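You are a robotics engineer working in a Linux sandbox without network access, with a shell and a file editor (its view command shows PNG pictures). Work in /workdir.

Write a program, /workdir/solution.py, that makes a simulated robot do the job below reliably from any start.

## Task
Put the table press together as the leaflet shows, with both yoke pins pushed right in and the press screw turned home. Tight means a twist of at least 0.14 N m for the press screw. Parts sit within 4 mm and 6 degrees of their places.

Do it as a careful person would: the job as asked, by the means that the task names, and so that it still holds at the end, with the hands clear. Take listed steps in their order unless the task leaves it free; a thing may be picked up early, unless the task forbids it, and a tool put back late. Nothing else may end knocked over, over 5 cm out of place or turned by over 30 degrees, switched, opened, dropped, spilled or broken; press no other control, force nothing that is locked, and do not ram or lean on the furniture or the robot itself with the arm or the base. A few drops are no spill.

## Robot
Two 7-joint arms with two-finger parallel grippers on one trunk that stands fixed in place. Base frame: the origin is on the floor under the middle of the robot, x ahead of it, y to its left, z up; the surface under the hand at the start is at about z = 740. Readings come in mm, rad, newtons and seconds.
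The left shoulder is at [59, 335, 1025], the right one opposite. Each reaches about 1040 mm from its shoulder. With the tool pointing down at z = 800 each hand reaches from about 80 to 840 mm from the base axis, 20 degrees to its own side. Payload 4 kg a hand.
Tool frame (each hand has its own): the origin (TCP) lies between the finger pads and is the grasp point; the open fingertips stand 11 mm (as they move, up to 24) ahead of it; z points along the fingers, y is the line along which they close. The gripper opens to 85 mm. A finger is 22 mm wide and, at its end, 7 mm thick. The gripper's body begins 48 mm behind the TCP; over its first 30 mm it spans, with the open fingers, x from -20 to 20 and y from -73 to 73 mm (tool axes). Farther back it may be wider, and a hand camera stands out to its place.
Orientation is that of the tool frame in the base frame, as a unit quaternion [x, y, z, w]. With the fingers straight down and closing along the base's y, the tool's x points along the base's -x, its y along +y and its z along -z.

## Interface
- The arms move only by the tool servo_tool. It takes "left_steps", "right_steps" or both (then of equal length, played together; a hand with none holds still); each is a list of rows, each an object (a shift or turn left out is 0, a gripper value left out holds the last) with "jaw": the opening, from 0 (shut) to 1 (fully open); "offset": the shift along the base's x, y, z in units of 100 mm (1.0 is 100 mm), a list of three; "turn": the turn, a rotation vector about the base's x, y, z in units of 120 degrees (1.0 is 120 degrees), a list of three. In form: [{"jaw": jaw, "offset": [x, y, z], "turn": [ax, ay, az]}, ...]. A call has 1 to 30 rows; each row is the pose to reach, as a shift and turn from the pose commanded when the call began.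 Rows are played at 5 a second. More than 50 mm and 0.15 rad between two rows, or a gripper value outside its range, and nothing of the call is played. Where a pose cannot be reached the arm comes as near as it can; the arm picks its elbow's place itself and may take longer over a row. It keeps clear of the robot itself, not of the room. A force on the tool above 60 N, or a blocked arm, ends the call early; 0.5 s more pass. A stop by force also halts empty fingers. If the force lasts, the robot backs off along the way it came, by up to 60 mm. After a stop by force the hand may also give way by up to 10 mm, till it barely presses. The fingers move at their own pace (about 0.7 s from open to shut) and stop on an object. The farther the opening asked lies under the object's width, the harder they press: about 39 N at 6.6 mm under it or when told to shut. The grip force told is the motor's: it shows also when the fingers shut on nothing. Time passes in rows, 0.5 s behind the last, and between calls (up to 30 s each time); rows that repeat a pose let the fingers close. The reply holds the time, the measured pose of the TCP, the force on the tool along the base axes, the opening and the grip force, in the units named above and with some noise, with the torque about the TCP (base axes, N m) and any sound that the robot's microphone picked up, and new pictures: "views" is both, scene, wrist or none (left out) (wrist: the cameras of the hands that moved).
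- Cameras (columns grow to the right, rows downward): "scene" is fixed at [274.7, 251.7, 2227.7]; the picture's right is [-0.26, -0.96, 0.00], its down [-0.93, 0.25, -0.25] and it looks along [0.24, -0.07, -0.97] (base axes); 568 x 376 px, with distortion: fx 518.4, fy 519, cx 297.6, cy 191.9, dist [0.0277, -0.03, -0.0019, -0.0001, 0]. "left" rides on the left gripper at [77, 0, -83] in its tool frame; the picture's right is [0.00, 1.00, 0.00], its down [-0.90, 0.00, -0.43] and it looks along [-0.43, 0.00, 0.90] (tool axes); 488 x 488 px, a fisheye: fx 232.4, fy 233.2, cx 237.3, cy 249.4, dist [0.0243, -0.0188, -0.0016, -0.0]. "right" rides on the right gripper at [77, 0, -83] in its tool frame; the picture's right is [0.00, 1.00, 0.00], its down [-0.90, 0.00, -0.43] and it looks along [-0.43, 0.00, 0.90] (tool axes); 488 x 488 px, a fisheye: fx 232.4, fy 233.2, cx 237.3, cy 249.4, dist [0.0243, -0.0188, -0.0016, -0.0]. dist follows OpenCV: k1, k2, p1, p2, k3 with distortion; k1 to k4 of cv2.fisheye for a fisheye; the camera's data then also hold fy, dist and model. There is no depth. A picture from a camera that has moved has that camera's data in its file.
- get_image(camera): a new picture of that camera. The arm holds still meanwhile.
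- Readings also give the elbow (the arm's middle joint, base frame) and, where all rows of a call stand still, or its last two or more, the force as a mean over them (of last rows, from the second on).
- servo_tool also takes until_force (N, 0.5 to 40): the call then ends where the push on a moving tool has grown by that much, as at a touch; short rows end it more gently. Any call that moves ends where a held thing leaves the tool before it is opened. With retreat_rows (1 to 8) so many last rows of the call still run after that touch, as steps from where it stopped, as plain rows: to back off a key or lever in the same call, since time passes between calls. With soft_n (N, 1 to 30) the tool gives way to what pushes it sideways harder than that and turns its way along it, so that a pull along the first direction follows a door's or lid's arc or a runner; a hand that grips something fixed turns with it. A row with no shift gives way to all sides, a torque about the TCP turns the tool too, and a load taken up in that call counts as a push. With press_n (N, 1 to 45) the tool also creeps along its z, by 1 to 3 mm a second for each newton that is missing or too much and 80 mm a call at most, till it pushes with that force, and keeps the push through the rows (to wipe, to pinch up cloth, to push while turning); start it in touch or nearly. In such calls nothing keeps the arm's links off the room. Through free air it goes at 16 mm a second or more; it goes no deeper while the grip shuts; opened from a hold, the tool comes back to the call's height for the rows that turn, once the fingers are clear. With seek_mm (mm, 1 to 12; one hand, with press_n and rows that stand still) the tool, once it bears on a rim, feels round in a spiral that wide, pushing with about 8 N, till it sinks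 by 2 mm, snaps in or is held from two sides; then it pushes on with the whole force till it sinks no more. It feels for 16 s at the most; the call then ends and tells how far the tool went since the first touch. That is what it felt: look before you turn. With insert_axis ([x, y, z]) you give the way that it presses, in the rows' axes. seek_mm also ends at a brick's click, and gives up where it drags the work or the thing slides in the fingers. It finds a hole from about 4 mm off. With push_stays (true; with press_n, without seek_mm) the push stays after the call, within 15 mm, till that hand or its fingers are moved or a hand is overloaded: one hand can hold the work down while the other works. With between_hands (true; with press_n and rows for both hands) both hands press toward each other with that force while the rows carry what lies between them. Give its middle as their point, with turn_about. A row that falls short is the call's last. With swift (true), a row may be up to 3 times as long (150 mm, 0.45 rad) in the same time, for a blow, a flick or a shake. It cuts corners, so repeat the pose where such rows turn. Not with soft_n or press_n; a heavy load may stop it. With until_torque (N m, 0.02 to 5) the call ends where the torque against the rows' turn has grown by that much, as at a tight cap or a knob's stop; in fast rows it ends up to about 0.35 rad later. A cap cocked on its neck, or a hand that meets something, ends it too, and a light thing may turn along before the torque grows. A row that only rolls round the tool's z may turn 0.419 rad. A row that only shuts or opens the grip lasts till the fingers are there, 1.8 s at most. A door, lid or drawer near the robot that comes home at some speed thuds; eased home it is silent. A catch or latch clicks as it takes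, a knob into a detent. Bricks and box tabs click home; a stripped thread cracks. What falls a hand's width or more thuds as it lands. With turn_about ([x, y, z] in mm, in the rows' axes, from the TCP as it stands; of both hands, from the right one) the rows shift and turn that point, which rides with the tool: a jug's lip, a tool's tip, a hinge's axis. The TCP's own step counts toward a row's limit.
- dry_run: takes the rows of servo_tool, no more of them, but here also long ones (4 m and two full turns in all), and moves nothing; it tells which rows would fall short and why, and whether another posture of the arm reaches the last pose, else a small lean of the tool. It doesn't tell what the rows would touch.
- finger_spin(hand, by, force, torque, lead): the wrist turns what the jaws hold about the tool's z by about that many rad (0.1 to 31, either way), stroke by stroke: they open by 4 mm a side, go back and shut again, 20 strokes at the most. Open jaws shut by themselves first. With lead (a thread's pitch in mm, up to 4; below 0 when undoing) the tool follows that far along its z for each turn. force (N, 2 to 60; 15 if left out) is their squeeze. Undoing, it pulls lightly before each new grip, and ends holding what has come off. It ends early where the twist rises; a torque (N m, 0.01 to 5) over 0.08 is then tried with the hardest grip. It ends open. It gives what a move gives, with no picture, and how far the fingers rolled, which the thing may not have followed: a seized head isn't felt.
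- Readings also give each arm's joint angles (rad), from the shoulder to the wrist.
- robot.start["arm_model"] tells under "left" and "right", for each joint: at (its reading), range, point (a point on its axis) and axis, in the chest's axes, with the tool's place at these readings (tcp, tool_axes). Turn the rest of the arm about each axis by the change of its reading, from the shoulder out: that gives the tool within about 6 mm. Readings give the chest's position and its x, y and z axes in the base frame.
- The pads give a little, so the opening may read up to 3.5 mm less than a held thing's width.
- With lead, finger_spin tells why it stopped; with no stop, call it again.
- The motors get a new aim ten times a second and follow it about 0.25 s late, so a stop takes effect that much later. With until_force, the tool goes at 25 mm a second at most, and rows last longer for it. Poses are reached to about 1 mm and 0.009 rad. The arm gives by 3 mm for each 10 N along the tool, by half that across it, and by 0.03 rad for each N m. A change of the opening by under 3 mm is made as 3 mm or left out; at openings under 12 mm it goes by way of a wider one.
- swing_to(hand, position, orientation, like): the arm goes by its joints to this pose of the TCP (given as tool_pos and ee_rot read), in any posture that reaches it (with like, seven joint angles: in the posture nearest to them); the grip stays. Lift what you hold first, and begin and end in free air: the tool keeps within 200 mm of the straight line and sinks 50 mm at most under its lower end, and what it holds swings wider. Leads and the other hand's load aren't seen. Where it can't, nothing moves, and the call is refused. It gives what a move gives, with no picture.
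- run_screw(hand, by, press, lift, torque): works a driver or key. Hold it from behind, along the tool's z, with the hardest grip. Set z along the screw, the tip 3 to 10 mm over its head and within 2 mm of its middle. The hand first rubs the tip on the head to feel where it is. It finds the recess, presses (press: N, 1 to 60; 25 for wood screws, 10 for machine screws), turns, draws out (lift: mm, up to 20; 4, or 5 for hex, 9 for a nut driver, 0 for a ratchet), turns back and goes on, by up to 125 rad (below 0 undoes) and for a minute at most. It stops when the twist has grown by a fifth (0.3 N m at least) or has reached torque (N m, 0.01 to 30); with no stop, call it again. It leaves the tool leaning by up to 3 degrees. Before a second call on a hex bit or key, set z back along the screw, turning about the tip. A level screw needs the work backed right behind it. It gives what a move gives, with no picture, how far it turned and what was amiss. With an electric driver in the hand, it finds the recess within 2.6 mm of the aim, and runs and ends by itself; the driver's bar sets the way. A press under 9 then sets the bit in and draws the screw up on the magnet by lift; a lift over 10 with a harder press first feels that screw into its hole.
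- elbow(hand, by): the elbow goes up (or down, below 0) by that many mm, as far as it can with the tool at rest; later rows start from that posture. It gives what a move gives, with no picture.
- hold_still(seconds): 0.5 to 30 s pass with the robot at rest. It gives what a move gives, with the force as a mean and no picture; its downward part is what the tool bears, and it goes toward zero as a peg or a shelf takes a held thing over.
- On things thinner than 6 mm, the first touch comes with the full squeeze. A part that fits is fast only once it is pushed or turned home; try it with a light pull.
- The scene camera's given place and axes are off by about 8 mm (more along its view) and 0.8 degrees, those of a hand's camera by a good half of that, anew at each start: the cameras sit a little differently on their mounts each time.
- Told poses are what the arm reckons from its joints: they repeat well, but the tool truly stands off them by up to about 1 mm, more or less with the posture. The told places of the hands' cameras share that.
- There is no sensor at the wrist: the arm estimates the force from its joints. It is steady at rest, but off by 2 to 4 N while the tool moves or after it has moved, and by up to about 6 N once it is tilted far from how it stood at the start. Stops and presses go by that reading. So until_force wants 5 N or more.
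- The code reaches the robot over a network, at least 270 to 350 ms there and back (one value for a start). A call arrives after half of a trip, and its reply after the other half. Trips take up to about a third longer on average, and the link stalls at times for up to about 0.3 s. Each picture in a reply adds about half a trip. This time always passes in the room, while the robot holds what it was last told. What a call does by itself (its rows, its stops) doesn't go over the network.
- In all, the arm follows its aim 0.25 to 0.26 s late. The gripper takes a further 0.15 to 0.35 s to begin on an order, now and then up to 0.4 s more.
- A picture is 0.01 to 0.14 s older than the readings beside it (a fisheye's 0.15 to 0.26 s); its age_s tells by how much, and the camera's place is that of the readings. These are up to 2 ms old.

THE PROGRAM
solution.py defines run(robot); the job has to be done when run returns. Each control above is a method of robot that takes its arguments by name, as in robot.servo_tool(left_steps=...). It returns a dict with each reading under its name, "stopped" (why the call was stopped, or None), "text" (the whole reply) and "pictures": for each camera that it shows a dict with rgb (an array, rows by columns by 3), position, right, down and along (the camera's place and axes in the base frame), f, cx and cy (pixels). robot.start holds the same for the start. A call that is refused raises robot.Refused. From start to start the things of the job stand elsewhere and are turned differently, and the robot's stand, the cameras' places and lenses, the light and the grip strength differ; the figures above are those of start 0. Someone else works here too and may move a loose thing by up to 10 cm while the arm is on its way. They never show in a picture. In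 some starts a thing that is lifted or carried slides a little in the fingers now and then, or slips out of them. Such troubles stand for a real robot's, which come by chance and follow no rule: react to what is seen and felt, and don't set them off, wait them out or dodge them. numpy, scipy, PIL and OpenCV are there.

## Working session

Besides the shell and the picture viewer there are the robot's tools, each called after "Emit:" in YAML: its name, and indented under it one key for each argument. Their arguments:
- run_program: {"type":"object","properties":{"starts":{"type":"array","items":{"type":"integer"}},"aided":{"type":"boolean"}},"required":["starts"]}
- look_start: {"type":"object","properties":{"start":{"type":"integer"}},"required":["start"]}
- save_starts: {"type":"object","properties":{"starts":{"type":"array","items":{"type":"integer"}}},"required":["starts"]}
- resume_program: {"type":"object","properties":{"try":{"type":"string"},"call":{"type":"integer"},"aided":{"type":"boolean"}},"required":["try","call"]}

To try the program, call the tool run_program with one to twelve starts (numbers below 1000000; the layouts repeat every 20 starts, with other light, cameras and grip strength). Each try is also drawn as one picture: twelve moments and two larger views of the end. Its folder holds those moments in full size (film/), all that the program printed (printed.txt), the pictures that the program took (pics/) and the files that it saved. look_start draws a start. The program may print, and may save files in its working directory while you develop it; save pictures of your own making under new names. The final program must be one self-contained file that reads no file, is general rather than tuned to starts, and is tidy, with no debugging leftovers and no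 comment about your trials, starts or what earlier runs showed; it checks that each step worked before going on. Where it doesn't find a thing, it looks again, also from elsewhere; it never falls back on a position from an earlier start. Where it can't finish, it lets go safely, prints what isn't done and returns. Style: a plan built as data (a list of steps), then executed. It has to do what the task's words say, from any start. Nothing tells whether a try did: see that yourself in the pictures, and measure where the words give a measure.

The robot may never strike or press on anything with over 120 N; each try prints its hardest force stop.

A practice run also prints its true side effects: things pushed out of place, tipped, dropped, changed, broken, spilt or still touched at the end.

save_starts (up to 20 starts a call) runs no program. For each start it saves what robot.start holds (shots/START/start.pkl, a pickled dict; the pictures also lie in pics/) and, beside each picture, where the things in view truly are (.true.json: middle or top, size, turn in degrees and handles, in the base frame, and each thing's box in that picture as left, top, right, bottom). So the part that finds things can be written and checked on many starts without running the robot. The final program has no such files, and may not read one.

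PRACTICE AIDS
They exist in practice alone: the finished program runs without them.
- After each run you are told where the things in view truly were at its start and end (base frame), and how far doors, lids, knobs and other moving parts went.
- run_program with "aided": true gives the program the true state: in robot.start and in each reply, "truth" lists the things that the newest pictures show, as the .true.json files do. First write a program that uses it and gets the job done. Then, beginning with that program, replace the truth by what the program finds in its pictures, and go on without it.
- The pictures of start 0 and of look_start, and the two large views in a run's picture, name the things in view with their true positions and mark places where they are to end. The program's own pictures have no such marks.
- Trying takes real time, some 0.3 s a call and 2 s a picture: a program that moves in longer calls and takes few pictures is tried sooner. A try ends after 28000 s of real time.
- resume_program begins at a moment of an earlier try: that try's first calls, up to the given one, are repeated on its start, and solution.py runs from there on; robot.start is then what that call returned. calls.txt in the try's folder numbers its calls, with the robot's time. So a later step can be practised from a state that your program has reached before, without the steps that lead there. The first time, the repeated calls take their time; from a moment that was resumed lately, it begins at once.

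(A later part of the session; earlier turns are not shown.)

```bash
cd /workdir && cat src/40_hand.py src/50_base.py
```

```text
# ---------------------------------------------------------------- a hand

FULL_OPENING = 85.0
CAMERA_IN_TOOL = np.array([77.0, 0.0, -83.0])
ROW_TURN = 8.0
MAX_ROWS = 30
TRAVEL_STEP, CARRY_STEP, TRAVEL_MARGIN = 36.0, 22.0, 20.0
SWING_FLOOR = TABLE + 320.0     # over all that stands on the table, with room for a swing to sink


def straight_path(start, goal, step):
    """Poses from start to goal, no more than a row apart."""
    distance, angle = gap(start, goal)
    count = max(1, int(np.ceil(max(distance / step, angle / ROW_TURN))))
    swing = rotvec(goal[:3, :3] @ start[:3, :3].T)
    return [pose(start[:3, 3] + (goal[:3, 3] - start[:3, 3]) * share, rotation(swing * share) @ start[:3, :3])
            for share in np.arange(1, count + 1) / count]


def turning_path(start, goal, windings, step):
    """Like straight_path, but the yaw takes so many extra full turns on the way."""
    (yaw, lean), (goal_yaw, goal_lean) = yaw_and_lean(start), yaw_and_lean(goal)
    spin = wrap(goal_yaw - yaw) + 360 * windings
    tilt = length(goal_lean - lean)
    angle = np.hypot(spin, tilt) + abs(spin) * 0.1 * (max(length(lean), length(goal_lean)) > 15)
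    count = max(1, int(np.ceil(max(gap(start, goal)[0] / step, angle / (ROW_TURN - 0.8)))))
    return [tool_pose(start[:3, 3] + (goal[:3, 3] - start[:3, 3]) * share, yaw + spin * share,
                      lean + (goal_lean - lean) * share) for share in np.arange(1, count + 1) / count]


def raised(p, height):
    return shift(z=max(0.0, height - p[2, 3])) @ p


class Hand:
    """One arm with its gripper and camera."""

    def __init__(self, robot, name):
        self.robot, self.name = robot, name
        self.side = 1 if name == "left" else -1
        self.chain = Chain(robot.start, name)
        self.mount = Mount()
        self.rest = tool_pose((480, self.side * 520, 1150), self.side * 60)
        self.base = None        # the press base, as this arm and its camera reckon
        self.load = None        # what it holds
        self.read(robot.start)

    def read(self, reply):
        def reading(key):
            return np.array(reply[f"{self.name}_{key}"], float)
        self.pose = pose(reading("tool_pos"), Rotation.from_quat(reading("ee_rot")).as_matrix())
        self.force, self.moment = reading("ft_force"), reading("moment")
        self.opening, self.joints, self.elbow = float(reading("grip_width")), reading("joint angles"), reading("elbow")
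        self.reply = reply
        if self.load and self.opening < self.load.width - 5:
            raise Slipped(f"the {self.load.kind.name} slipped out of the {self.name} hand")
        return reply["stopped"]

    @property
    def at(self):
        return self.pose[:3, 3]

    def call(self, control, **arguments):
        return self.read(getattr(self.robot, control)(hand=self.name, **arguments))

    def avoid_mast(self):
        """An elbow that has sagged inward to the mast blocks the arm."""
        if length(self.elbow[:2] - MAST) < MAST_ROOM + 45 and self.side * self.chain.swivel(self.joints) > 12:
            trace("   ELBOW", self.elbow, round(self.side * self.chain.swivel(self.joints)))  # DEV
            self.call("elbow", by=150)
            trace("      to", self.elbow, round(self.side * self.chain.swivel(self.joints)), self.reply["stopped"])  # DEV

    def play(self, poses, opening=None, **options):
        """Plays poses as rows. Returns why the arm stopped early, or None."""
        while poses:
            self.avoid_mast()
            count = next((i for i, p in enumerate(poses[:MAX_ROWS]) if gap(self.pose, p)[1] > 170), MAX_ROWS)
            rows = [{"offset": ((p[:3, 3] - self.at) / 100).tolist(),
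                     "turn": (rotvec(p[:3, :3] @ self.pose[:3, :3].T) / np.radians(120)).tolist()}
                    for p in poses[:count]]
            if opening is not None:
                rows[0]["jaw"] = float(np.clip(opening / FULL_OPENING, 0, 1))
            stopped = self.read(self.robot.servo_tool(**{f"{self.name}_steps": rows}, **options))
            reached, poses = poses[:count][-1], poses[count:]
            if stopped:
                return stopped
            if poses:
                if gap(self.pose, reached)[0] > 15 or gap(self.pose, reached)[1] > 6:
                    return "fell short"
                poses = straight_path(self.pose, poses[0], 45) + poses[1:]
        return None

    def move(self, *goals, step=TRAVEL_STEP, opening=None, rest=0, **options):
        """Goes straight through the goals, step mm a row. Returns why the arm stopped early, or None."""
        path, last = [], self.pose
        for goal in goals:
            path += straight_path(last, goal, step)
            last = goal
        stopped = self.play(path + [last] * rest, opening, **options)
        if not stopped and gap(self.pose, last)[0] > 15:
            if "until_force" not in options or length(self.force) < 15:
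                raise Failed(f"the {self.name} arm cannot follow to {last[:3, 3].round()}")
            stopped = "held back"
        return stopped

    def ease_off(self):
        """Rows count from the last aim, and that lies beyond the hand for as long as it presses on something."""
        for _ in range(4):
            if length(self.force) > 15:
                self.play(straight_path(self.pose, shift(*15 * unit(self.force)) @ self.pose, 8))

    def set_opening(self, opening):
        self.play([self.pose] * 2, opening)
        self.play([self.pose])

    def points(self, opening=None):
        """The outside of the hand and its load, in the tool frame."""
        own = hand_points(round(self.opening if opening is None else opening))
        return np.vstack([own, apply(self.load.held, self.load.kind.points)]) if self.load else own

    def hurdle(self, line, solids, points, step):
        """The line of poses, raised just so far that these points of the tool pass over the solids."""
        floor = min(line[0][2, 3], line[-1][2, 3])
        ceiling = max(solid.bounds[1, 2] for solid in solids) + np.linalg.norm(points, axis=1).max()

        def at_height(p, height):
            return self.eased(shift(z=height - p[2, 3]) @ p)

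        def lowest(p):
            heights = np.arange(floor, ceiling, 12.0)[::-1]
            return next((h + 12 for h in heights if clearance(apply(at_height(p, h), points), solids) < TRAVEL_MARGIN), floor)

        needed = np.array([lowest(p) for p in line])
        needed[[0, -1]] = np.maximum(needed[[0, -1]], (line[0][2, 3], line[-1][2, 3]))
        index = np.arange(len(line))
        needed = (needed - 0.8 * step * (np.abs(index - index[:, None]) - 1).clip(0)).max(1)
        needed = np.minimum(np.maximum.accumulate(needed), np.maximum.accumulate(needed[::-1])[::-1])
        corners = [line[0], *(at_height(p, height) for p, height in zip(line, needed)), line[-1]]
        return [p for a, b in zip(corners, corners[1:]) for p in straight_path(a, b, 1.35 * step)]

    def route(self, start, joints, goal, solids, points, step):
        """A low path clear of these solids that the arm can follow from these joint angles; None if there is none."""
        spin = wrap(yaw_and_lean(goal)[0] - yaw_and_lean(start)[0])
        options = []
        for windings in (0, -1, 1):
            if abs(joints[6] - self.side * 0.85 * np.radians(spin + 360 * windings)) < 4.2:
                path = self.hurdle([start] + turning_path(start, goal, windings, step), solids, points, step)
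                track = self.chain.follow(joints, path)
                if track is not None and abs(self.chain.swivel(track[-1])) < 80 and \
                        self.chain.room(track) > min(0.06, self.chain.room(joints) - 0.02):
                    options.append((min(self.chain.room(track[-1]), 0.3) - 0.001 * len(path), windings, path))
        return max(options)[2] if options else None

    def posture(self, goal):
        """Joint angles for a pose, with the elbow up and a little outward; None if out of reach."""
        seed = np.array([-0.2, 0.5, -0.6, 1.5, 0.3, 1.2, 0.0])
        tool = self.chain.forward(seed)[0]
        tracks = [self.chain.follow(seed, turning_path(tool, goal, windings, 60.0)) for windings in (0, -1, 1)]
        ends = [track[-1] for track in tracks if track is not None]
        joints = min(ends, key=lambda end: abs(end[6]), default=None)
        if joints is None:
            return None
        for _ in range(40):
            error = self.side * self.chain.swivel(joints) + 12 + 9 * joints[6]
            if abs(error) < 3:
                break
            tool, points, axes = self.chain.forward(joints)
            idle = np.linalg.svd(np.vstack([np.cross(axes, tool[:3, 3] - points).T / 300, axes.T]))[2][-1]
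            trials = [joints + sign * 0.08 * idle for sign in (1, -1)]
            trial = min(trials, key=lambda q: abs(self.side * self.chain.swivel(q) + 12 + 9 * q[6]))
            track = self.chain.follow(trial, [goal])
            if track is None:
                break
            joints = track[-1]
        return joints if self.chain.room(joints) > 0.05 else None

    def swing(self, goal):
        """Goes to a pose high in free air, into the usual posture."""
        joints = self.posture(goal)
        if joints is None:
            raise Failed(f"the {self.name} arm cannot reach {goal[:3, 3].round()}")
        self.call("swing_to", position=goal[:3, 3].tolist(), like=joints.tolist(),
                  orientation=Rotation.from_matrix(goal[:3, :3]).as_quat().tolist())

    def unwind(self, goal, points):
        """Swings, high up and near the shoulder, into a posture from which the goal is easy to reach."""
        height = SWING_FLOOR + np.linalg.norm(points[points[:, 2] > -40], axis=1).max()

        def drawn_in(p):
            away = length((p[:3, 3] - self.chain.shoulder)[:2])
            return self.eased(shift(*((480 - away) * self.outward(p[:3, 3]))) @ raised(p, height))

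        trace("   SWING", self.name, round(height), where(self.pose), "to", where(goal))  # DEV
        self.move(self.eased(raised(self.pose, height - 60)), drawn_in(self.pose))
        self.swing(drawn_in(goal))

    def travel(self, goal, solids, opening=None):
        """Goes to a pose without touching these solids."""
        points = self.points() if opening is None else np.vstack([self.points(), self.points(opening)])
        step = CARRY_STEP if self.load else TRAVEL_STEP
        for attempt in range(3):
            self.ease_off()
            if gap(self.pose, goal)[0] < 1 and gap(self.pose, goal)[1] < 1 and opening is None:
                return
            path = self.route(self.pose, self.joints, goal, solids, points, step) if attempt != 1 else None
            if not path:
                self.unwind(goal, points)
                path = self.route(self.pose, self.joints, goal, solids, points, step)
            stopped = self.play(path, opening) if path else "no way"
            distance, angle = gap(self.pose, goal)
            if distance < 5 and angle < 3:
                return
            trace("   SHORT", self.name, round(distance), round(angle), stopped, where(goal), self.joints)  # DEV
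            if stopped and "force" in stopped:
                break
        raise Failed(f"the {self.name} hand did not get to {goal[:3, 3].round()}")

    def look(self):
        """A picture of this hand's camera, taken at rest."""
        self.play([self.pose], views="wrist")
        return View(self.reply["pictures"][self.name], self.pose, self.opening, self.mount)

    def outward(self, point):
        """The level direction from the shoulder to a point."""
        return unit((np.asarray(point) - self.chain.shoulder)[:2])

    def eased(self, tool):
        """The pose, leant outward or inward about the TCP as far as the arm's reach needs."""
        if self.chain.strain(tool) == 0:
            return tool
        way = np.cross([*self.outward(tool[:3, 3]), 0], Z)
        for angle in sorted(range(-40, 70, 2), key=abs):
            leant = pose(tool[:3, 3], turn(way, angle)[:3, :3] @ tool[:3, :3])
            if self.chain.strain(leant) == 0:
                return leant
        return tool

    def awkwardness(self, tool):
        """By how many degrees a pose's yaw comes too near the ends of the last joint."""
        turned = self.side * (yaw_and_lean(tool)[0] - heading(self.outward(tool[:3, 3])))
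        return max(0.0, abs(wrap(turned - 165)) - 130)

    def viewpoint(self, target, yaw, distance, lean=(0.0, 0.0), off_axis=15.0):
        """A pose from which the camera sees the target, leaning as far as the arm's reach needs."""
        sight = turn(Y, -off_axis)[:3, 2]
        for extra in sorted(range(-40, 68, 4), key=abs):
            tool = tool_pose((0, 0, 0), yaw, np.asarray(lean) + extra * self.outward(target))
            tool = shift(*(target - apply(tool, CAMERA_IN_TOOL + distance * sight))) @ tool
            if self.chain.strain(tool) == 0:
                break
        return tool


# ---------------------------------------------------------------- the press base

FLOOR_TOP = TABLE + 66.6        # the slotted floor of the press
SOCKET_TOP = TABLE + 61.6
SOCKET_Y = 116.0
SOCKET_HALF = (12.6, 16.6)
SLOT_RADIUS = 64.0
WORK_AREA = ((220.0, 960.0), (-560.0, 800.0))


def floor_outline():
    """Slots, grooves and socket mouths. The base's frame lies on its floor, x away from the spout."""
    slot = [straight_edge((69.9, -13.4, 0), (69.9, 13.4, 0), X, trim=2.5),
            round_edge(57.8, 0, np.linspace(-10, 10, 5)), round_edge(74.3, 0, np.linspace(-10, 10, 3))]
    for s in (1, -1):
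        slot += [straight_edge((58, s * 13.4, 0), (69.9, s * 13.4, 0), s * Y, 3.0, 2.5),
                 straight_edge((12, s * 2.05, 0), (54, s * 2.05, 0), s * Y, 10.0, 5.0)]
    mouth = rectangle_edges(6.6, 10.6, SOCKET_TOP - FLOOR_TOP, inward=1.0, spacing=3.0)
    return np.vstack([moved(turn(Z, 30 * k), np.vstack(slot)) for k in range(12)] +
                     [moved(shift(y=s * SOCKET_Y), mouth) for s in (1, -1)])


FLOOR_OUTLINE = floor_outline()
PAN_RADIUS, PAN_UNDERSIDE, BELOW_FLOOR = 92.0, -38.0, TABLE - FLOOR_TOP
BASE_SOLIDS = [cylinder(HERE, PAN_RADIUS, PAN_UNDERSIDE, -7), cylinder(HERE, 77, PAN_UNDERSIDE, 0),
               cylinder(HERE, 50, BELOW_FLOOR, 0), box(shift(x=-100), 16, 12, PAN_UNDERSIDE - 6, -9),
               box(HERE, 50, 140, BELOW_FLOOR, BELOW_FLOOR + 9),
               *[box(shift(y=side * SOCKET_Y), *SOCKET_HALF, BELOW_FLOOR, SOCKET_TOP - FLOOR_TOP) for side in (1, -1)]]


def spot_base(views):
    """The rough middle of the round red floor."""
    grid = level_grid(*WORK_AREA, FLOOR_TOP, 3.0)
    along, across = stencil_axes(130, 3.0, 0)
    radius = np.hypot(along, across)
    disc = [(0, contrast_stencil(radius < 78, (radius > 105) & (radius < 130) & (np.abs(across) < 90)))]
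    charts = [view.chart(grid) for view in views]
    score, point, _ = max((best_match(redness(rgb) * seen, grid, disc) for rgb, seen in charts), key=lambda m: m[0])
    return point if score > 0.4 else None


def match_floor(view, near):
    """The base's pose in one picture, by the pattern of its slots."""
    grid = grid_around(near, 125, FLOOR_TOP, 1.0)
    rgb, seen = view.chart(grid)
    stencils = []
    for yaw in range(-14, 16, 2):
        along, across = stencil_axes(75, 1.0, yaw)
        radius, angle = np.hypot(along, across), np.radians(wrap(np.degrees(np.arctan2(across, along)), 30))
        slots = (radius > 58) & (radius * np.cos(angle) < 70) & (radius * np.abs(np.sin(angle)) < 13.4)
        stencils.append((yaw, contrast_stencil((radius > 50) & (radius < 74) & ~slots, slots)))
    _, point, yaw = best_match(np.clip(rgb[..., 0] - rgb[..., 1], 0, None) * seen, grid, stencils)
    return fit_outline([view], lambda eye: FLOOR_OUTLINE, flat(*point, yaw), (9, 9, 9, 2, 2, 3), bright_red,
                       reaches=(5, 3, 2, 1.5))


def calibrate(views, near):
    """Finds the offset of a camera's mount and the base's pose from pictures taken from several sides."""
    fits = [(view, match_floor(view, near)) for view in views]
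    fits = [(view, fit) for view, fit in fits if fit.share > 0.6 and fit.count > 150]
    if len(fits) < 5:
        return None
    marks = [(view, find_edges(view, fit.pose, FLOOR_OUTLINE, 1.5, bright_red)) for view, fit in fits]
    guess = flat(*np.mean([fit.pose[:2, 3] for _, fit in fits], 0), FLOOR_TOP, heading(fits[0][1].pose[:3, 0]))

    def base_of(values):
        return nudged(guess, np.array([values[6], values[7], 0, 0, 0, values[8]]))

    def misses(values):
        return np.concatenate([m.misses(view, inverse(view.camera(values[:6])) @ base_of(values))
                               for view, m in marks] + [0.1 * values[:3], values[3:6]])

    best = least_squares(misses, np.zeros(9), loss="soft_l1", f_scale=0.4)
    if np.median(np.abs(best.fun)) > 0.6:
        return None
    views[0].mount.offset = best.x[:6]
    return base_of(best.x)


def balance_white(views, base):
    """Sets a camera's white balance by the grey table around the base."""
    grid = grid_around(base[:3, 3] + 100 * X, 200, TABLE, 4.0)
    views[0].mount.balance = np.ones(3, np.float32)
    colours = np.vstack([rgb[seen] for rgb, seen in (view.chart(grid) for view in views)])
    colours = colours[(np.ptp(colours, axis=1) < 0.3 * colours.max(1)) & (colours.max(1) < 250) & (colours.min(1) > 40)]
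    if len(colours) > 100:
        grey = np.median(colours / colours.mean(1, keepdims=True), 0)
        views[0].mount.balance = (1 / grey).astype(np.float32)
```

```bash
cd /workdir && cat src/60_parts.py
```

```text
# ---------------------------------------------------------------- the loose parts

@dataclass(eq=False)
class Hold:
    """A way to grip a part: the tool's pose in the part's frame."""
    tool: np.ndarray
    width: float
    cost: float
    play: float = 7.0           # room on each side between the open fingers and the part

    @property
    def opening(self):
        return self.width + 2 * self.play


def holds(site, width, tilts, reaches, cost=0.0, play=7.0):
    """Holds at a site whose z is the way in and whose y is the closing line; the fingertips reach so far past it."""
    return [Hold(site @ turn(Y, tilt) @ shift(z=reach - fingertip(width)), width,
                 cost + 0.3 * abs(tilt) + 2 * (reaches[0] - reach), play) for tilt in tilts for reach in reaches]


@dataclass(eq=False)
class Kind:
    """All that is known of one kind of part, in its own frame."""
    name: str
    outline: Callable           # its edges as seen from an eye
    tint: Callable              # how much a colour is the part's own
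    solids: list
    find: Callable              # the parts that pictures show, as they are laid out, in an area of the table
    alike: list = field(default_factory=lambda: [HERE])     # the turns that leave it as it was
    holds: list = field(default_factory=list)               # those that are fit for putting it in
    rough_holds: list = field(default_factory=list)         # those that only serve to set it down elsewhere
    rests: list = field(default_factory=list)               # the turns in which it may lie; it is set down in the first
    cue: Callable = None                                    # what gives it away in a picture
    probes: np.ndarray = None                               # points where the cue shows (+1) or does not (-1)
    swivel: float = 2.0                                     # how far it usually turns between the fingers
    leeway: float = 3.0                                     # how far it usually is from where it was found

    def points(self):
        return np.vstack([solid.points() for solid in self.solids])

    def middle(self):
        return (self.points.min(0) + self.points.max(0)) / 2

    def distance(self, a, b):
        """How far the part in one pose stands out of itself in another."""
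        return np.min([solid.distance(apply(inverse(a) @ b, self.points)) for solid in self.solids], axis=0).max()


@dataclass(eq=False)
class Part:
    """A part where it was last seen, with the fixture that holds it there."""
    kind: Kind
    pose: np.ndarray
    fixture: list = field(default_factory=list)

    def solids(self):
        return [solid.moved(self.pose) for solid in self.kind.solids]

    @property
    def points(self):
        return apply(self.pose, self.kind.points)

    @property
    def middle(self):
        return apply(self.pose, self.kind.middle)


def refit(views, kind, guess, spread, hidden_by=(), axes=HERE, **options):
    """Fits a part's pose with the spread given in other axes, which ride with the part."""
    to_part = inverse(guess) @ axes
    screens = [solid.moved(inverse(guess)) for solid in hidden_by]

    def model(eye):
        eye = apply(to_part, eye)
        return moved(inverse(to_part), unhidden(eye, kind.outline(eye), screens))

    fit = fit_outline(views, model, axes, spread, kind.tint, **options)
    return replace(fit, pose=fit.pose @ inverse(to_part))


def lattice(xs, ys, zs, weight=1.0):
    return np.array(list(itertools.product(xs, ys, zs, [weight])), float)


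def ring(radius, z, count, weight=1.0):
    return np.array([(*turn(Z, angle)[:2, 0] * radius, z, weight) for angle in np.arange(count) * 360 / count])


def spins(step):
    return [turn(Z, angle) for angle in range(0, 360, step)]


def on_table(p):
    """The upright pose on the table under this one."""
    return flat(p[0, 3], p[1, 3], TABLE, heading(p[:3, 0]))


# ---- staves: the frame lies on the top, x along the width

STAVE_WIDTH, STAVE_THICK, STAVE_LENGTH = 26.0, 11.0, 100.0
RACK_PITCH, RACK_HEIGHT, RACK_STAVE_TOP = 42.0, 24.0, TABLE + 106.0
RACK_PLACES = [shift(y=RACK_PITCH * (k - 2.5)) for k in range(6)]


def stave_outline(eye):
    corner = np.array([STAVE_WIDTH / 2, STAVE_THICK / 2, 0])
    return box_outline(eye, -corner - STAVE_LENGTH * Z, corner, (3, 1, 6), rounding=2.0)


def find_staves(views, area):
    """The staves that stand in racks, as long as there are three or more in each."""
    grid = level_grid(*area, RACK_STAVE_TOP, 2.5)
    oak = evidence(views, oakness, grid, (-4, -25, -50))

    def layers():
        for yaw in range(0, 180, 3):
            across, along = np.abs(stencil_axes(135, 2.5, yaw))
            stave = (np.abs(wrap(along - RACK_PITCH / 2, RACK_PITCH)) < 5.5) & (across < 13) & (along < 120)
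            yield yaw, filtered(oak, contrast_stencil(stave, (along < 130) & (across < 26) & ~stave))

    def in_rack(top):
        return box(on_table(top), 25, 26, 0, RACK_HEIGHT)

    def outline_above_rack(eye, places):
        edges = np.vstack([moved(place, stave_outline(eye - place[:3, 3])) for place in places])
        return edges[edges[:, 2] > -72]

    def stands_at(top):
        return evidence(views, oakness, apply(top, level_grid((-9, 10), (-3, 4), 0, 3.0)), (-4, -25, -50)).mean() > 0.5

    found = []
    for _, point, yaw in peaks(layers(), grid, 3, 150):
        places = [place for place in RACK_PLACES if stands_at(flat(*point, yaw) @ place)]
        if len(places) >= 3:
            rack = fit_outline(views, lambda eye: outline_above_rack(eye, places), flat(*point, yaw), (4, 4, 0, 0, 0, 3), oakness)
            tops = [rack.pose @ place for place in places]
            fits = [fit_outline(views, lambda eye: outline_above_rack(eye, [HERE]), top, (2, 2, 0, 0, 0, 1), oakness)
                    for top in tops]
            trace("     rack", round(rack.share, 2), *[f"{f.share:.2f}" for f in fits], rack.pose[:2, 3].round())  # DEV
            if rack.share > 0.25:
                found += [(rack.count, Part(STAVE, fit.pose, [in_rack(fit.pose)])) for fit in fits if fit.share > 0.2]
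    return [part for _, part in sorted(found, key=lambda pair: -pair[0])]


def stave_side_holds():
    """By the faces or by the narrow sides, at a slant, for a stave that has fallen over."""
    tilts = [sign * tilt for tilt in (35, 45, 55, 65, 80, 95, 110) for sign in (1, -1)]
    return [hold for (spin, width), depth, play in
            itertools.product(((HERE, STAVE_THICK), (turn(Z, 90), STAVE_WIDTH)), (15, 32, 50), (8, 4.5))
            for hold in holds(shift(z=-depth) @ spin @ FINGERS_DOWN, width, tilts, (11, 6, 3, 1, -1, -3, -5),
                              0.3 * depth + 5 * (8 - play), play)]


STAVE_FLIPS = [spin @ shift(z=-STAVE_LENGTH / 2) @ flip @ shift(z=STAVE_LENGTH / 2)
               for flip in (HERE, turn(X, 180)) for spin in spins(180)]
STAVE = Kind("stave", stave_outline, oakness, [box(HERE, STAVE_WIDTH / 2, STAVE_THICK / 2, -STAVE_LENGTH, 0)],
             find_staves, STAVE_FLIPS,
             holds(shift(z=-12) @ FINGERS_DOWN, STAVE_THICK, range(-20, 31, 10), (14,)) +
             holds(shift(z=-12) @ turn(Z, 90) @ FINGERS_DOWN, STAVE_WIDTH, range(-20, 31, 10), (14,), 200),
             stave_side_holds(), [HERE, turn(X, 90), turn(Y, 90)], oakness, lattice((-9, 9), (-3, 3), range(-95, 0, 15)),
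             leeway=1.0)


# ---- the hoop: the frame lies on its top

HOOP_INNER, HOOP_OUTER, HOOP_HEIGHT = 59.0, 78.0, 19.0
HOOP_MIDDLE = (HOOP_INNER + HOOP_OUTER) / 2


def hoop_outline(eye):
    return np.vstack([round_edge(HOOP_INNER, 0, np.arange(0, 360, 4), inward=1.0),
                      cylinder_outline(eye, HOOP_OUTER, -HOOP_HEIGHT, 0, spacing=6.0)])


def find_hoop(views, area):
    """The hoop, by the step from its shaded inside to its rim all round."""
    grid = level_grid(*area, TABLE + HOOP_HEIGHT, 2.5)
    light, grey = evidence(views, lightness, grid), evidence(views, greyness, grid)
    along, across = stencil_axes(80, 2.5, 0)
    radius, sector = np.hypot(along, across), np.degrees(np.arctan2(across, along)) // 45 % 8
    rim, shade = (radius > 61) & (radius < 72), (radius > 49) & (radius < 57)
    steps = np.sort([filtered(light, contrast_stencil(rim & (sector == k), shade & (sector == k))) for k in range(8)], 0)
    score, point, _ = peaks([(0, steps[1:4].mean(0) * filtered(grey, rim / rim.sum()) ** 2)], grid)[0]
    fit = fit_outline(views, hoop_outline, pose(point), (4, 4, 0, 0, 0, 0))
    return [Part(HOOP, fit.pose)] if score > 0.1 and fit.share > 0.5 else []


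HOOP = Kind("hoop", hoop_outline, None,
            [box(spin @ shift(y=HOOP_MIDDLE), 17, 9.5, -HOOP_HEIGHT, 0) for spin in spins(30)], find_hoop, spins(30),
            holds(shift(0, HOOP_MIDDLE, -8) @ FINGERS_DOWN, HOOP_OUTER - HOOP_INNER, (0, -10, 10, -20, 20), (1, -1), play=8.5) +
            holds(shift(0, -HOOP_MIDDLE, -8) @ FINGERS_DOWN, HOOP_OUTER - HOOP_INNER, (0, -10, 10, -20, 20), (1, -1), play=8.5),
            rests=[HERE], cue=edginess,
            probes=np.vstack([ring(HOOP_INNER, 0, 18), ring(HOOP_OUTER, 0, 18), ring(HOOP_MIDDLE, 0, 18, -1.5)]))


# ---- the pressing plate: the frame lies on its underside

PLATE_RADIUS, PLATE_THICK, POST_RADIUS, PLATE_HEIGHT = 55.0, 11.0, 11.5, 93.0
PLATE_SOLIDS = [cylinder(HERE, PLATE_RADIUS, 0, PLATE_THICK), cylinder(HERE, POST_RADIUS, 0, PLATE_HEIGHT)]


def plate_outline(eye):
    disc, post = PLATE_SOLIDS
    rim = cylinder_outline(eye, PLATE_RADIUS, 0, PLATE_THICK, spacing=5.0)
    cap = round_edge(POST_RADIUS - 0.5, PLATE_HEIGHT, np.arange(0, 360, 10))
    sides = cylinder_outline(eye, POST_RADIUS, 45, PLATE_HEIGHT, (False, False), 5.0)
    return np.vstack([unhidden(eye, rim, [post]), unhidden(eye, np.vstack([cap, sides]), [disc])])


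def find_plate(views, area):
    grid = level_grid(*area, TABLE + PLATE_THICK, 2.5)
    radius = np.hypot(*stencil_axes(75, 2.5, 0))
    disc = contrast_stencil((radius > 25) & (radius < 53), (radius > 60) & (radius < 75))
    score, point, _ = best_match(evidence(views, oakness, grid), grid, [(0, disc)])
    fit = fit_outline(views, plate_outline, pose(point - PLATE_THICK * Z), (4, 4, 0, 0, 0, 0))
    return [Part(PLATE, fit.pose)] if score > 0.2 and fit.share > 0.4 else []


PLATE_POST = shift(z=PLATE_HEIGHT - 12) @ FINGERS_DOWN
PLATE = Kind("pressing plate", plate_outline, None, PLATE_SOLIDS, find_plate, spins(15),
             holds(PLATE_POST, 2 * POST_RADIUS, range(-20, 41, 10), (14,), play=9),
             holds(PLATE_POST @ shift(z=12), 2 * POST_RADIUS, range(40, 71, 6), (14, 10, 6, 3), play=9),
             rests=[HERE, turn(X, 118)], cue=oakness,
             probes=np.vstack([ring(52, 5, 16), ring(60, 5, 16, -1), lattice((-6, 6), (-6, 6), (55, 78)),
                               lattice((0,), (0,), (93,), -2)]))


# ---- the yoke: the frame lies on its nut, y along the bar

BAR_HALF, BAR_SIDE, NUT_RADIUS, NUT_BORE = 126.0, 22.0, 17.0, 6.8
LEG_HALF, YOKE_HEIGHT, YOKE_STAND_TOP = (6.0, 10.0), 177.0, TABLE + 182.5


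def yoke_outline(eye):
    half = BAR_SIDE / 2
    bar = box_outline(eye, (-half, -BAR_HALF, -BAR_SIDE), (half, BAR_HALF, 0), (1.5, 6, 3))
    rim = round_edge(NUT_RADIUS, 0, np.arange(0, 360, 6), inward=1.0)
    edges = [bar[np.abs(bar[:, 1]) > NUT_RADIUS + 4], rim[np.abs(rim[:, 0]) < half - 2]]
    for side in (1, -1):
        middle = side * SOCKET_Y * Y
        leg = box_outline(eye, middle - (*LEG_HALF, YOKE_HEIGHT), middle + (*LEG_HALF, -BAR_SIDE), (1, 1.5, 6))
        leg = leg[(leg[:, 2] > 35 - YOKE_HEIGHT) & (leg[:, 2] < -BAR_SIDE - 1)]
        edges.append(unhidden(eye, leg, [box(HERE, half + 1, BAR_HALF + 1, -BAR_SIDE, 1)]))
    return np.vstack(edges)


def find_yoke(views, area):
    grid = level_grid(*area, YOKE_STAND_TOP, 2.5)
    stencils = []
    for yaw in range(0, 180, 2):
        across, along = np.abs(stencil_axes(150, 2.5, yaw))
        bar = (across < 11) & (along > NUT_RADIUS) & (along < BAR_HALF)
        stencils.append((yaw, contrast_stencil(bar, (across < 24) & (along < BAR_HALF + 20) & ~bar)))
    score, point, yaw = best_match(evidence(views, greenness, grid, (-2, -18)), grid, stencils)
    fit = fit_outline(views, yoke_outline, flat(*point, yaw), (4, 4, 1, 0.3, 1, 2), greenness)
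    return [Part(YOKE, fit.pose, [box(on_table(fit.pose), 30, 142, 0, 30)])] if score > 0.15 and fit.share > 0.4 else []


YOKE = Kind("yoke", yoke_outline, greenness,
            [box(HERE, BAR_SIDE / 2, BAR_HALF, -BAR_SIDE, 0)] +
            [box(shift(y=side * SOCKET_Y), *LEG_HALF, -YOKE_HEIGHT, 0) for side in (1, -1)], find_yoke, spins(180),
            holds(shift(z=-11) @ turn(Z, 90) @ FINGERS_DOWN, BAR_SIDE, range(-10, 46, 5), (13,), play=13),
            rests=[turn(Y, 90), turn(Y, -90)], cue=greenness,
            probes=np.vstack([lattice((-6, 6), (-115, -75, -35, 35, 75, 115), (-17, -5)),
                              lattice((0,), (-121, -111, 111, 121), range(-170, -30, 27))]))


# ---- the pins: the frame lies where handle and shaft meet, z toward the tip

HANDLE_RADIUS, HANDLE_LENGTH, PIN_RADIUS, PIN_LENGTH = 8.0, 40.0, 4.0, 32.0
TRAY_HEIGHT, PIN_IN_TRAY = 12.0, TABLE + 18.0
PIN_HANDLE = cylinder(HERE, HANDLE_RADIUS, -HANDLE_LENGTH, 0)


def pin_outline(eye):
    handle = cylinder_outline(eye, HANDLE_RADIUS, -HANDLE_LENGTH, 0, spacing=2.0)
    shaft = cylinder_outline(eye, PIN_RADIUS, 0, PIN_LENGTH, (False, True), spacing=2.0)
    shaft = shaft.repeat(np.where(shaft[:, 2] > PIN_LENGTH - 0.1, 3, 1), axis=0)        # the tip matters most
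    return np.vstack([handle[(handle[:, 2] < -0.1) | (eye[2] < 0)], unhidden(eye, shaft, [PIN_HANDLE])])


def find_pins(views, area):
    """The pins in their tray, by their black handles and the shafts that stand out from what is beside them."""
    grid = level_grid(*area, PIN_IN_TRAY + 2, 2.0)
    black, light, wood = (evidence(views, tint, grid) for tint in (blackness, lightness, woodiness))

    def layers():
        for yaw in range(0, 360, 6):
            along, across = stencil_axes(52, 2.0, yaw)
            across = np.abs(across)
            handle = (across < 7) & (along > -39) & (along < -1)
            around = (across < 15) & (along > -47) & (along < 8) & ((across > 9) | (along < -41) | (along > 1))
            ahead = (along > 6) & (along < 30)
            shaft = contrast_stencil(ahead & (across < 3), ahead & (across > 7) & (across < 12))
            standing_out = np.abs(filtered(light, shaft)) + np.abs(filtered(wood, shaft))
            yield yaw, filtered(black, contrast_stencil(handle, around)) * (0.4 + 0.6 * ramp(standing_out, 0, 0.6))

    pins = []
    for score, point, yaw in peaks(layers(), grid, 4, 36):
        guess = frame((*point[:2], PIN_IN_TRAY), Z, turn(Z, yaw)[:3, 0])
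        fit = fit_outline(views, pin_outline, guess, (0, 3, 3, 5, 0, 0))
        tray = box(flat(*fit.pose[:2, 3], TABLE, heading(fit.pose[:3, 2])) @ shift(x=-4), 45, 22, 0, TRAY_HEIGHT)
        trace("     pin", round(score, 2), round(fit.share, 2), fit.pose[:2, 3].round(), round(heading(fit.pose[:3, 2])))  # DEV
        if score > 0.25 and fit.share > 0.4:
            pins.append(Part(PIN, fit.pose, [tray]))
    return pins


PIN_GRIP = frame((0, 0, -22), -Z, -X)


def rough_pin_holds():
    """By the handle at a slant, by the shaft, or from end to end."""
    found = holds(shift(z=40) @ PIN_GRIP, 2 * PIN_RADIUS, range(-24, 25, 12), (6, 3), 60, 5)
    for along in (-12, 0, 14):
        found += holds(shift(z=along) @ PIN_GRIP, 2 * HANDLE_RADIUS, range(-48, 49, 12), (6, 3, 0, -2), abs(along), 4.5)
    for aside, side in itertools.product((0, 7, -7), (Y, -Y)):
        found += holds(frame((0, aside, (PIN_LENGTH - HANDLE_LENGTH) / 2), side, -X), PIN_LENGTH + HANDLE_LENGTH, (0,),
                       (6, 3), 80 + abs(aside), 6)
    return found


PIN = Kind("pin", pin_outline, None, [PIN_HANDLE, cylinder(HERE, PIN_RADIUS, 0, PIN_LENGTH)], find_pins, spins(10),
           holds(PIN_GRIP, 2 * HANDLE_RADIUS, range(-25, 11, 5), (6, 5, 4, 3, 2), play=6), rough_pin_holds(),
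           rests=[turn(Y, -90), turn(Y, 90), HERE], cue=blackness,
           probes=np.vstack([lattice((-4, 4), (-4, 4), (-36, -25, -15, -4)), lattice((0,), (0,), (-46, 6, 12), -1),
                             ring(13, -20, 6, -0.7)]))


# ---- the press screw: the frame lies on its tip, z toward its head and x along its tommy bar

SHAFT_RADIUS, SHAFT_LENGTH, HUB_RADIUS, SCREW_LENGTH = 5.8, 45.5, 13.0, 79.5
TOMMY_RADIUS, TOMMY_HALF, TOMMY_HEIGHT = 5.5, 35.0, 69.0
TOMMY = shift(z=TOMMY_HEIGHT) @ turn(Y, 90)
SCREW_SOLIDS = [cylinder(HERE, SHAFT_RADIUS, 0, SHAFT_LENGTH), cylinder(HERE, HUB_RADIUS, SHAFT_LENGTH, SCREW_LENGTH),
                cylinder(TOMMY, TOMMY_RADIUS, -TOMMY_HALF, TOMMY_HALF)]
BLOCK_HALF, BLOCK_HEIGHT = 35.0, 50.0


def screw_outline(eye):
    _, hub, tommy = SCREW_SOLIDS
    arms = moved(TOMMY, cylinder_outline(apply(inverse(TOMMY), eye), TOMMY_RADIUS, -TOMMY_HALF, TOMMY_HALF, spacing=2.0))
    arms = unhidden(eye, arms, [hub])
    if eye[2] > SCREW_LENGTH + length(eye[:2]):
        return np.vstack([arms, round_edge(HUB_RADIUS - 1.5, SCREW_LENGTH, np.arange(0, 360, 9))])
    shaft = cylinder_outline(eye, SHAFT_RADIUS, 0.8, SHAFT_LENGTH, (True, False), 2.0)
    head = cylinder_outline(eye, HUB_RADIUS, SHAFT_LENGTH, SCREW_LENGTH - 1.2, spacing=2.0)
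    return np.vstack([arms, unhidden(eye, shaft, [hub, tommy]), unhidden(eye, head, [tommy])])


def screw_layers(views, grid, yaws, patches):
    """Score maps for a set of patches, each a mask and whether its streaks run along the screw or across it."""
    edges, grey = evidence(views, grain, grid), evidence(views, greyness, grid)
    for yaw in yaws:
        along, across = stencil_axes(56, 1.5, yaw)
        lengthwise = -(edges * np.exp(-2j * np.radians(yaw))).real
        masks = patches(along, across)
        scores = np.array([filtered(sign * lengthwise, mask / mask.sum()).clip(0) + 0.03 for mask, sign in masks])
        whole = sum(mask for mask, _ in masks)
        yield yaw, scores.prod(0) ** (1 / len(masks)) * ramp(filtered(grey, whole / whole.sum()), 0.15, 0.55)


def find_screw(views, area):
    """The screw, lying or upright, by the streaks of light along its chrome parts."""
    def lying(along, across):
        along = along + SHAFT_LENGTH
        return [((np.abs(across) < 8) & (along > 2) & (along < SHAFT_LENGTH - 3), 1),
                ((np.abs(across) < 15) & (along > SHAFT_LENGTH + 2) & (along < SCREW_LENGTH - 2), 1),
                *[((np.abs(across - side * 25) < 9) & (np.abs(along - TOMMY_HEIGHT) < 8), -1) for side in (1, -1)]]

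    def upright(along, across):
        return [*[((np.abs(along - side * 24) < 9) & (np.abs(across) < 7), 1) for side in (1, -1)],
                *[((np.abs(across - side * 11) < 4) & (np.abs(along) < 5), 1) for side in (1, -1)],
                *[((np.abs(along - side * 35) < 3) & (np.abs(across) < 4), -1) for side in (1, -1)]]

    fits = []
    grid = level_grid(*area, TABLE + HUB_RADIUS, 1.5)
    for score, point, yaw in peaks(screw_layers(views, grid, range(0, 360, 6), lying), grid, 3):
        guess = flat(*point, yaw + 90) @ turn(X, 90) @ shift(z=-SHAFT_LENGTH)
        fits.append((score, fit_outline(views, screw_outline, guess, (3, 0.3, 3, 0.3, 4, 4))))
    grid = level_grid(*area, TABLE + 76, 1.5)
    for score, point, yaw in peaks(screw_layers(views, grid, range(0, 180, 6), upright), grid, 3):
        guess = flat(*point[:2], TABLE + 3, yaw)
        fits.append((score, fit_outline(views, screw_outline, guess, (3, 3, 3, 0, 0, 4))))
    fits.sort(key=lambda found: -found[0] * found[1].share)
    trace("     screw", *[f"{s:.2f}/{f.share:.2f} {f.pose[:3, 3].round()}{'U' if f.pose[2, 2] > .9 else ''}" for s, f in fits[:3]])  # DEV
    return [Part(SCREW, fit.pose) for score, fit in fits if score * fit.share > 0.1]


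def screw_holds():
    """By the hub, from above or from the side."""
    found = holds(shift(z=SCREW_LENGTH - 12) @ FINGERS_DOWN, 2 * HUB_RADIUS, range(-40, 41, 10), (14, 8), play=9)
    for camera, roll, height, play in itertools.product((Z, -Z), (0, -20, 20), (49, 46), (9, 5)):
        found += holds(turn(Z, roll) @ frame(height * Z, camera, -Y), 2 * HUB_RADIUS, range(-30, 31, 10), (9, 6, 3),
                       cost=20 + abs(roll) + 3 * (49 - height) + 5 * (9 - play), play=play)
    return found


def rough_screw_holds():
    """By the shaft from any side, or by an arm of the tommy bar."""
    found = []
    for camera in (1, -1):
        for roll in range(0, 180, 20):
            found += holds(turn(Z, roll) @ frame(30 * Z, camera * Z, -Y), 2 * SHAFT_RADIUS, (-45, -15, 0, 15, 45), (10, 6, 3), 60, 6)
        for arm, pitch in itertools.product((28, -28), range(-90, 91, 45)):
            found += holds(shift(arm, 0, TOMMY_HEIGHT) @ turn(X, pitch) @ frame((0, 0, 0), camera * X, -Z), 2 * TOMMY_RADIUS,
                           (-20, 0, 20), (10, 6), 80)
    return found


SCREW = Kind("press screw", screw_outline, None, SCREW_SOLIDS, find_screw, spins(180), screw_holds(), rough_screw_holds(),
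             rests=[turn(X, 90), turn(X, -90), turn(Y, 90), HERE, turn(X, 180)], cue=glint, swivel=0.25,
             probes=np.vstack([lattice((0,), (0,), range(3, 45, 8)), lattice((-7, 7), (-7, 7), (50, 62, 75)),
                               lattice((-32, -25, -18, 18, 25, 32), (0,), (TOMMY_HEIGHT,)),
                               lattice((-24, 24), (0,), (20, 50), -1)]))


def block_outline(eye):
    return rectangle_edges(BLOCK_HALF, BLOCK_HALF, BLOCK_HEIGHT)


def find_block(views, area):
    """The wooden block that the screw may stand in."""
    grid = level_grid(*area, TABLE + BLOCK_HEIGHT, 2.5)
    wood = evidence(views, lambda rgb: woodiness(rgb) * (1 - oakness(rgb)) * (1 - redness(rgb)), grid, (0, -25))

    def layers():
        for yaw in range(0, 90, 5):
            reach = np.abs(stencil_axes(70, 2.5, yaw)).max(0)
            yield yaw, filtered(wood, contrast_stencil((reach > 15) & (reach < 34), (reach > 37) & (reach < 47)))

    fits = [fit_outline(views, block_outline, flat(*point[:2], TABLE, yaw), (4, 4, 0, 0, 0, 4))
            for _, point, yaw in peaks(layers(), grid, 6, 60)]
    trace("     block", *[f"{f.share:.2f} {f.pose[:2, 3].round()}" for f in fits])  # DEV
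    return [Part(BLOCK, fit.pose) for fit in sorted(fits, key=lambda found: -found.share) if fit.share > 0.35]


BLOCK = Kind("block", block_outline, None, [box(HERE, BLOCK_HALF, BLOCK_HALF, 0, BLOCK_HEIGHT)], find_block)
```

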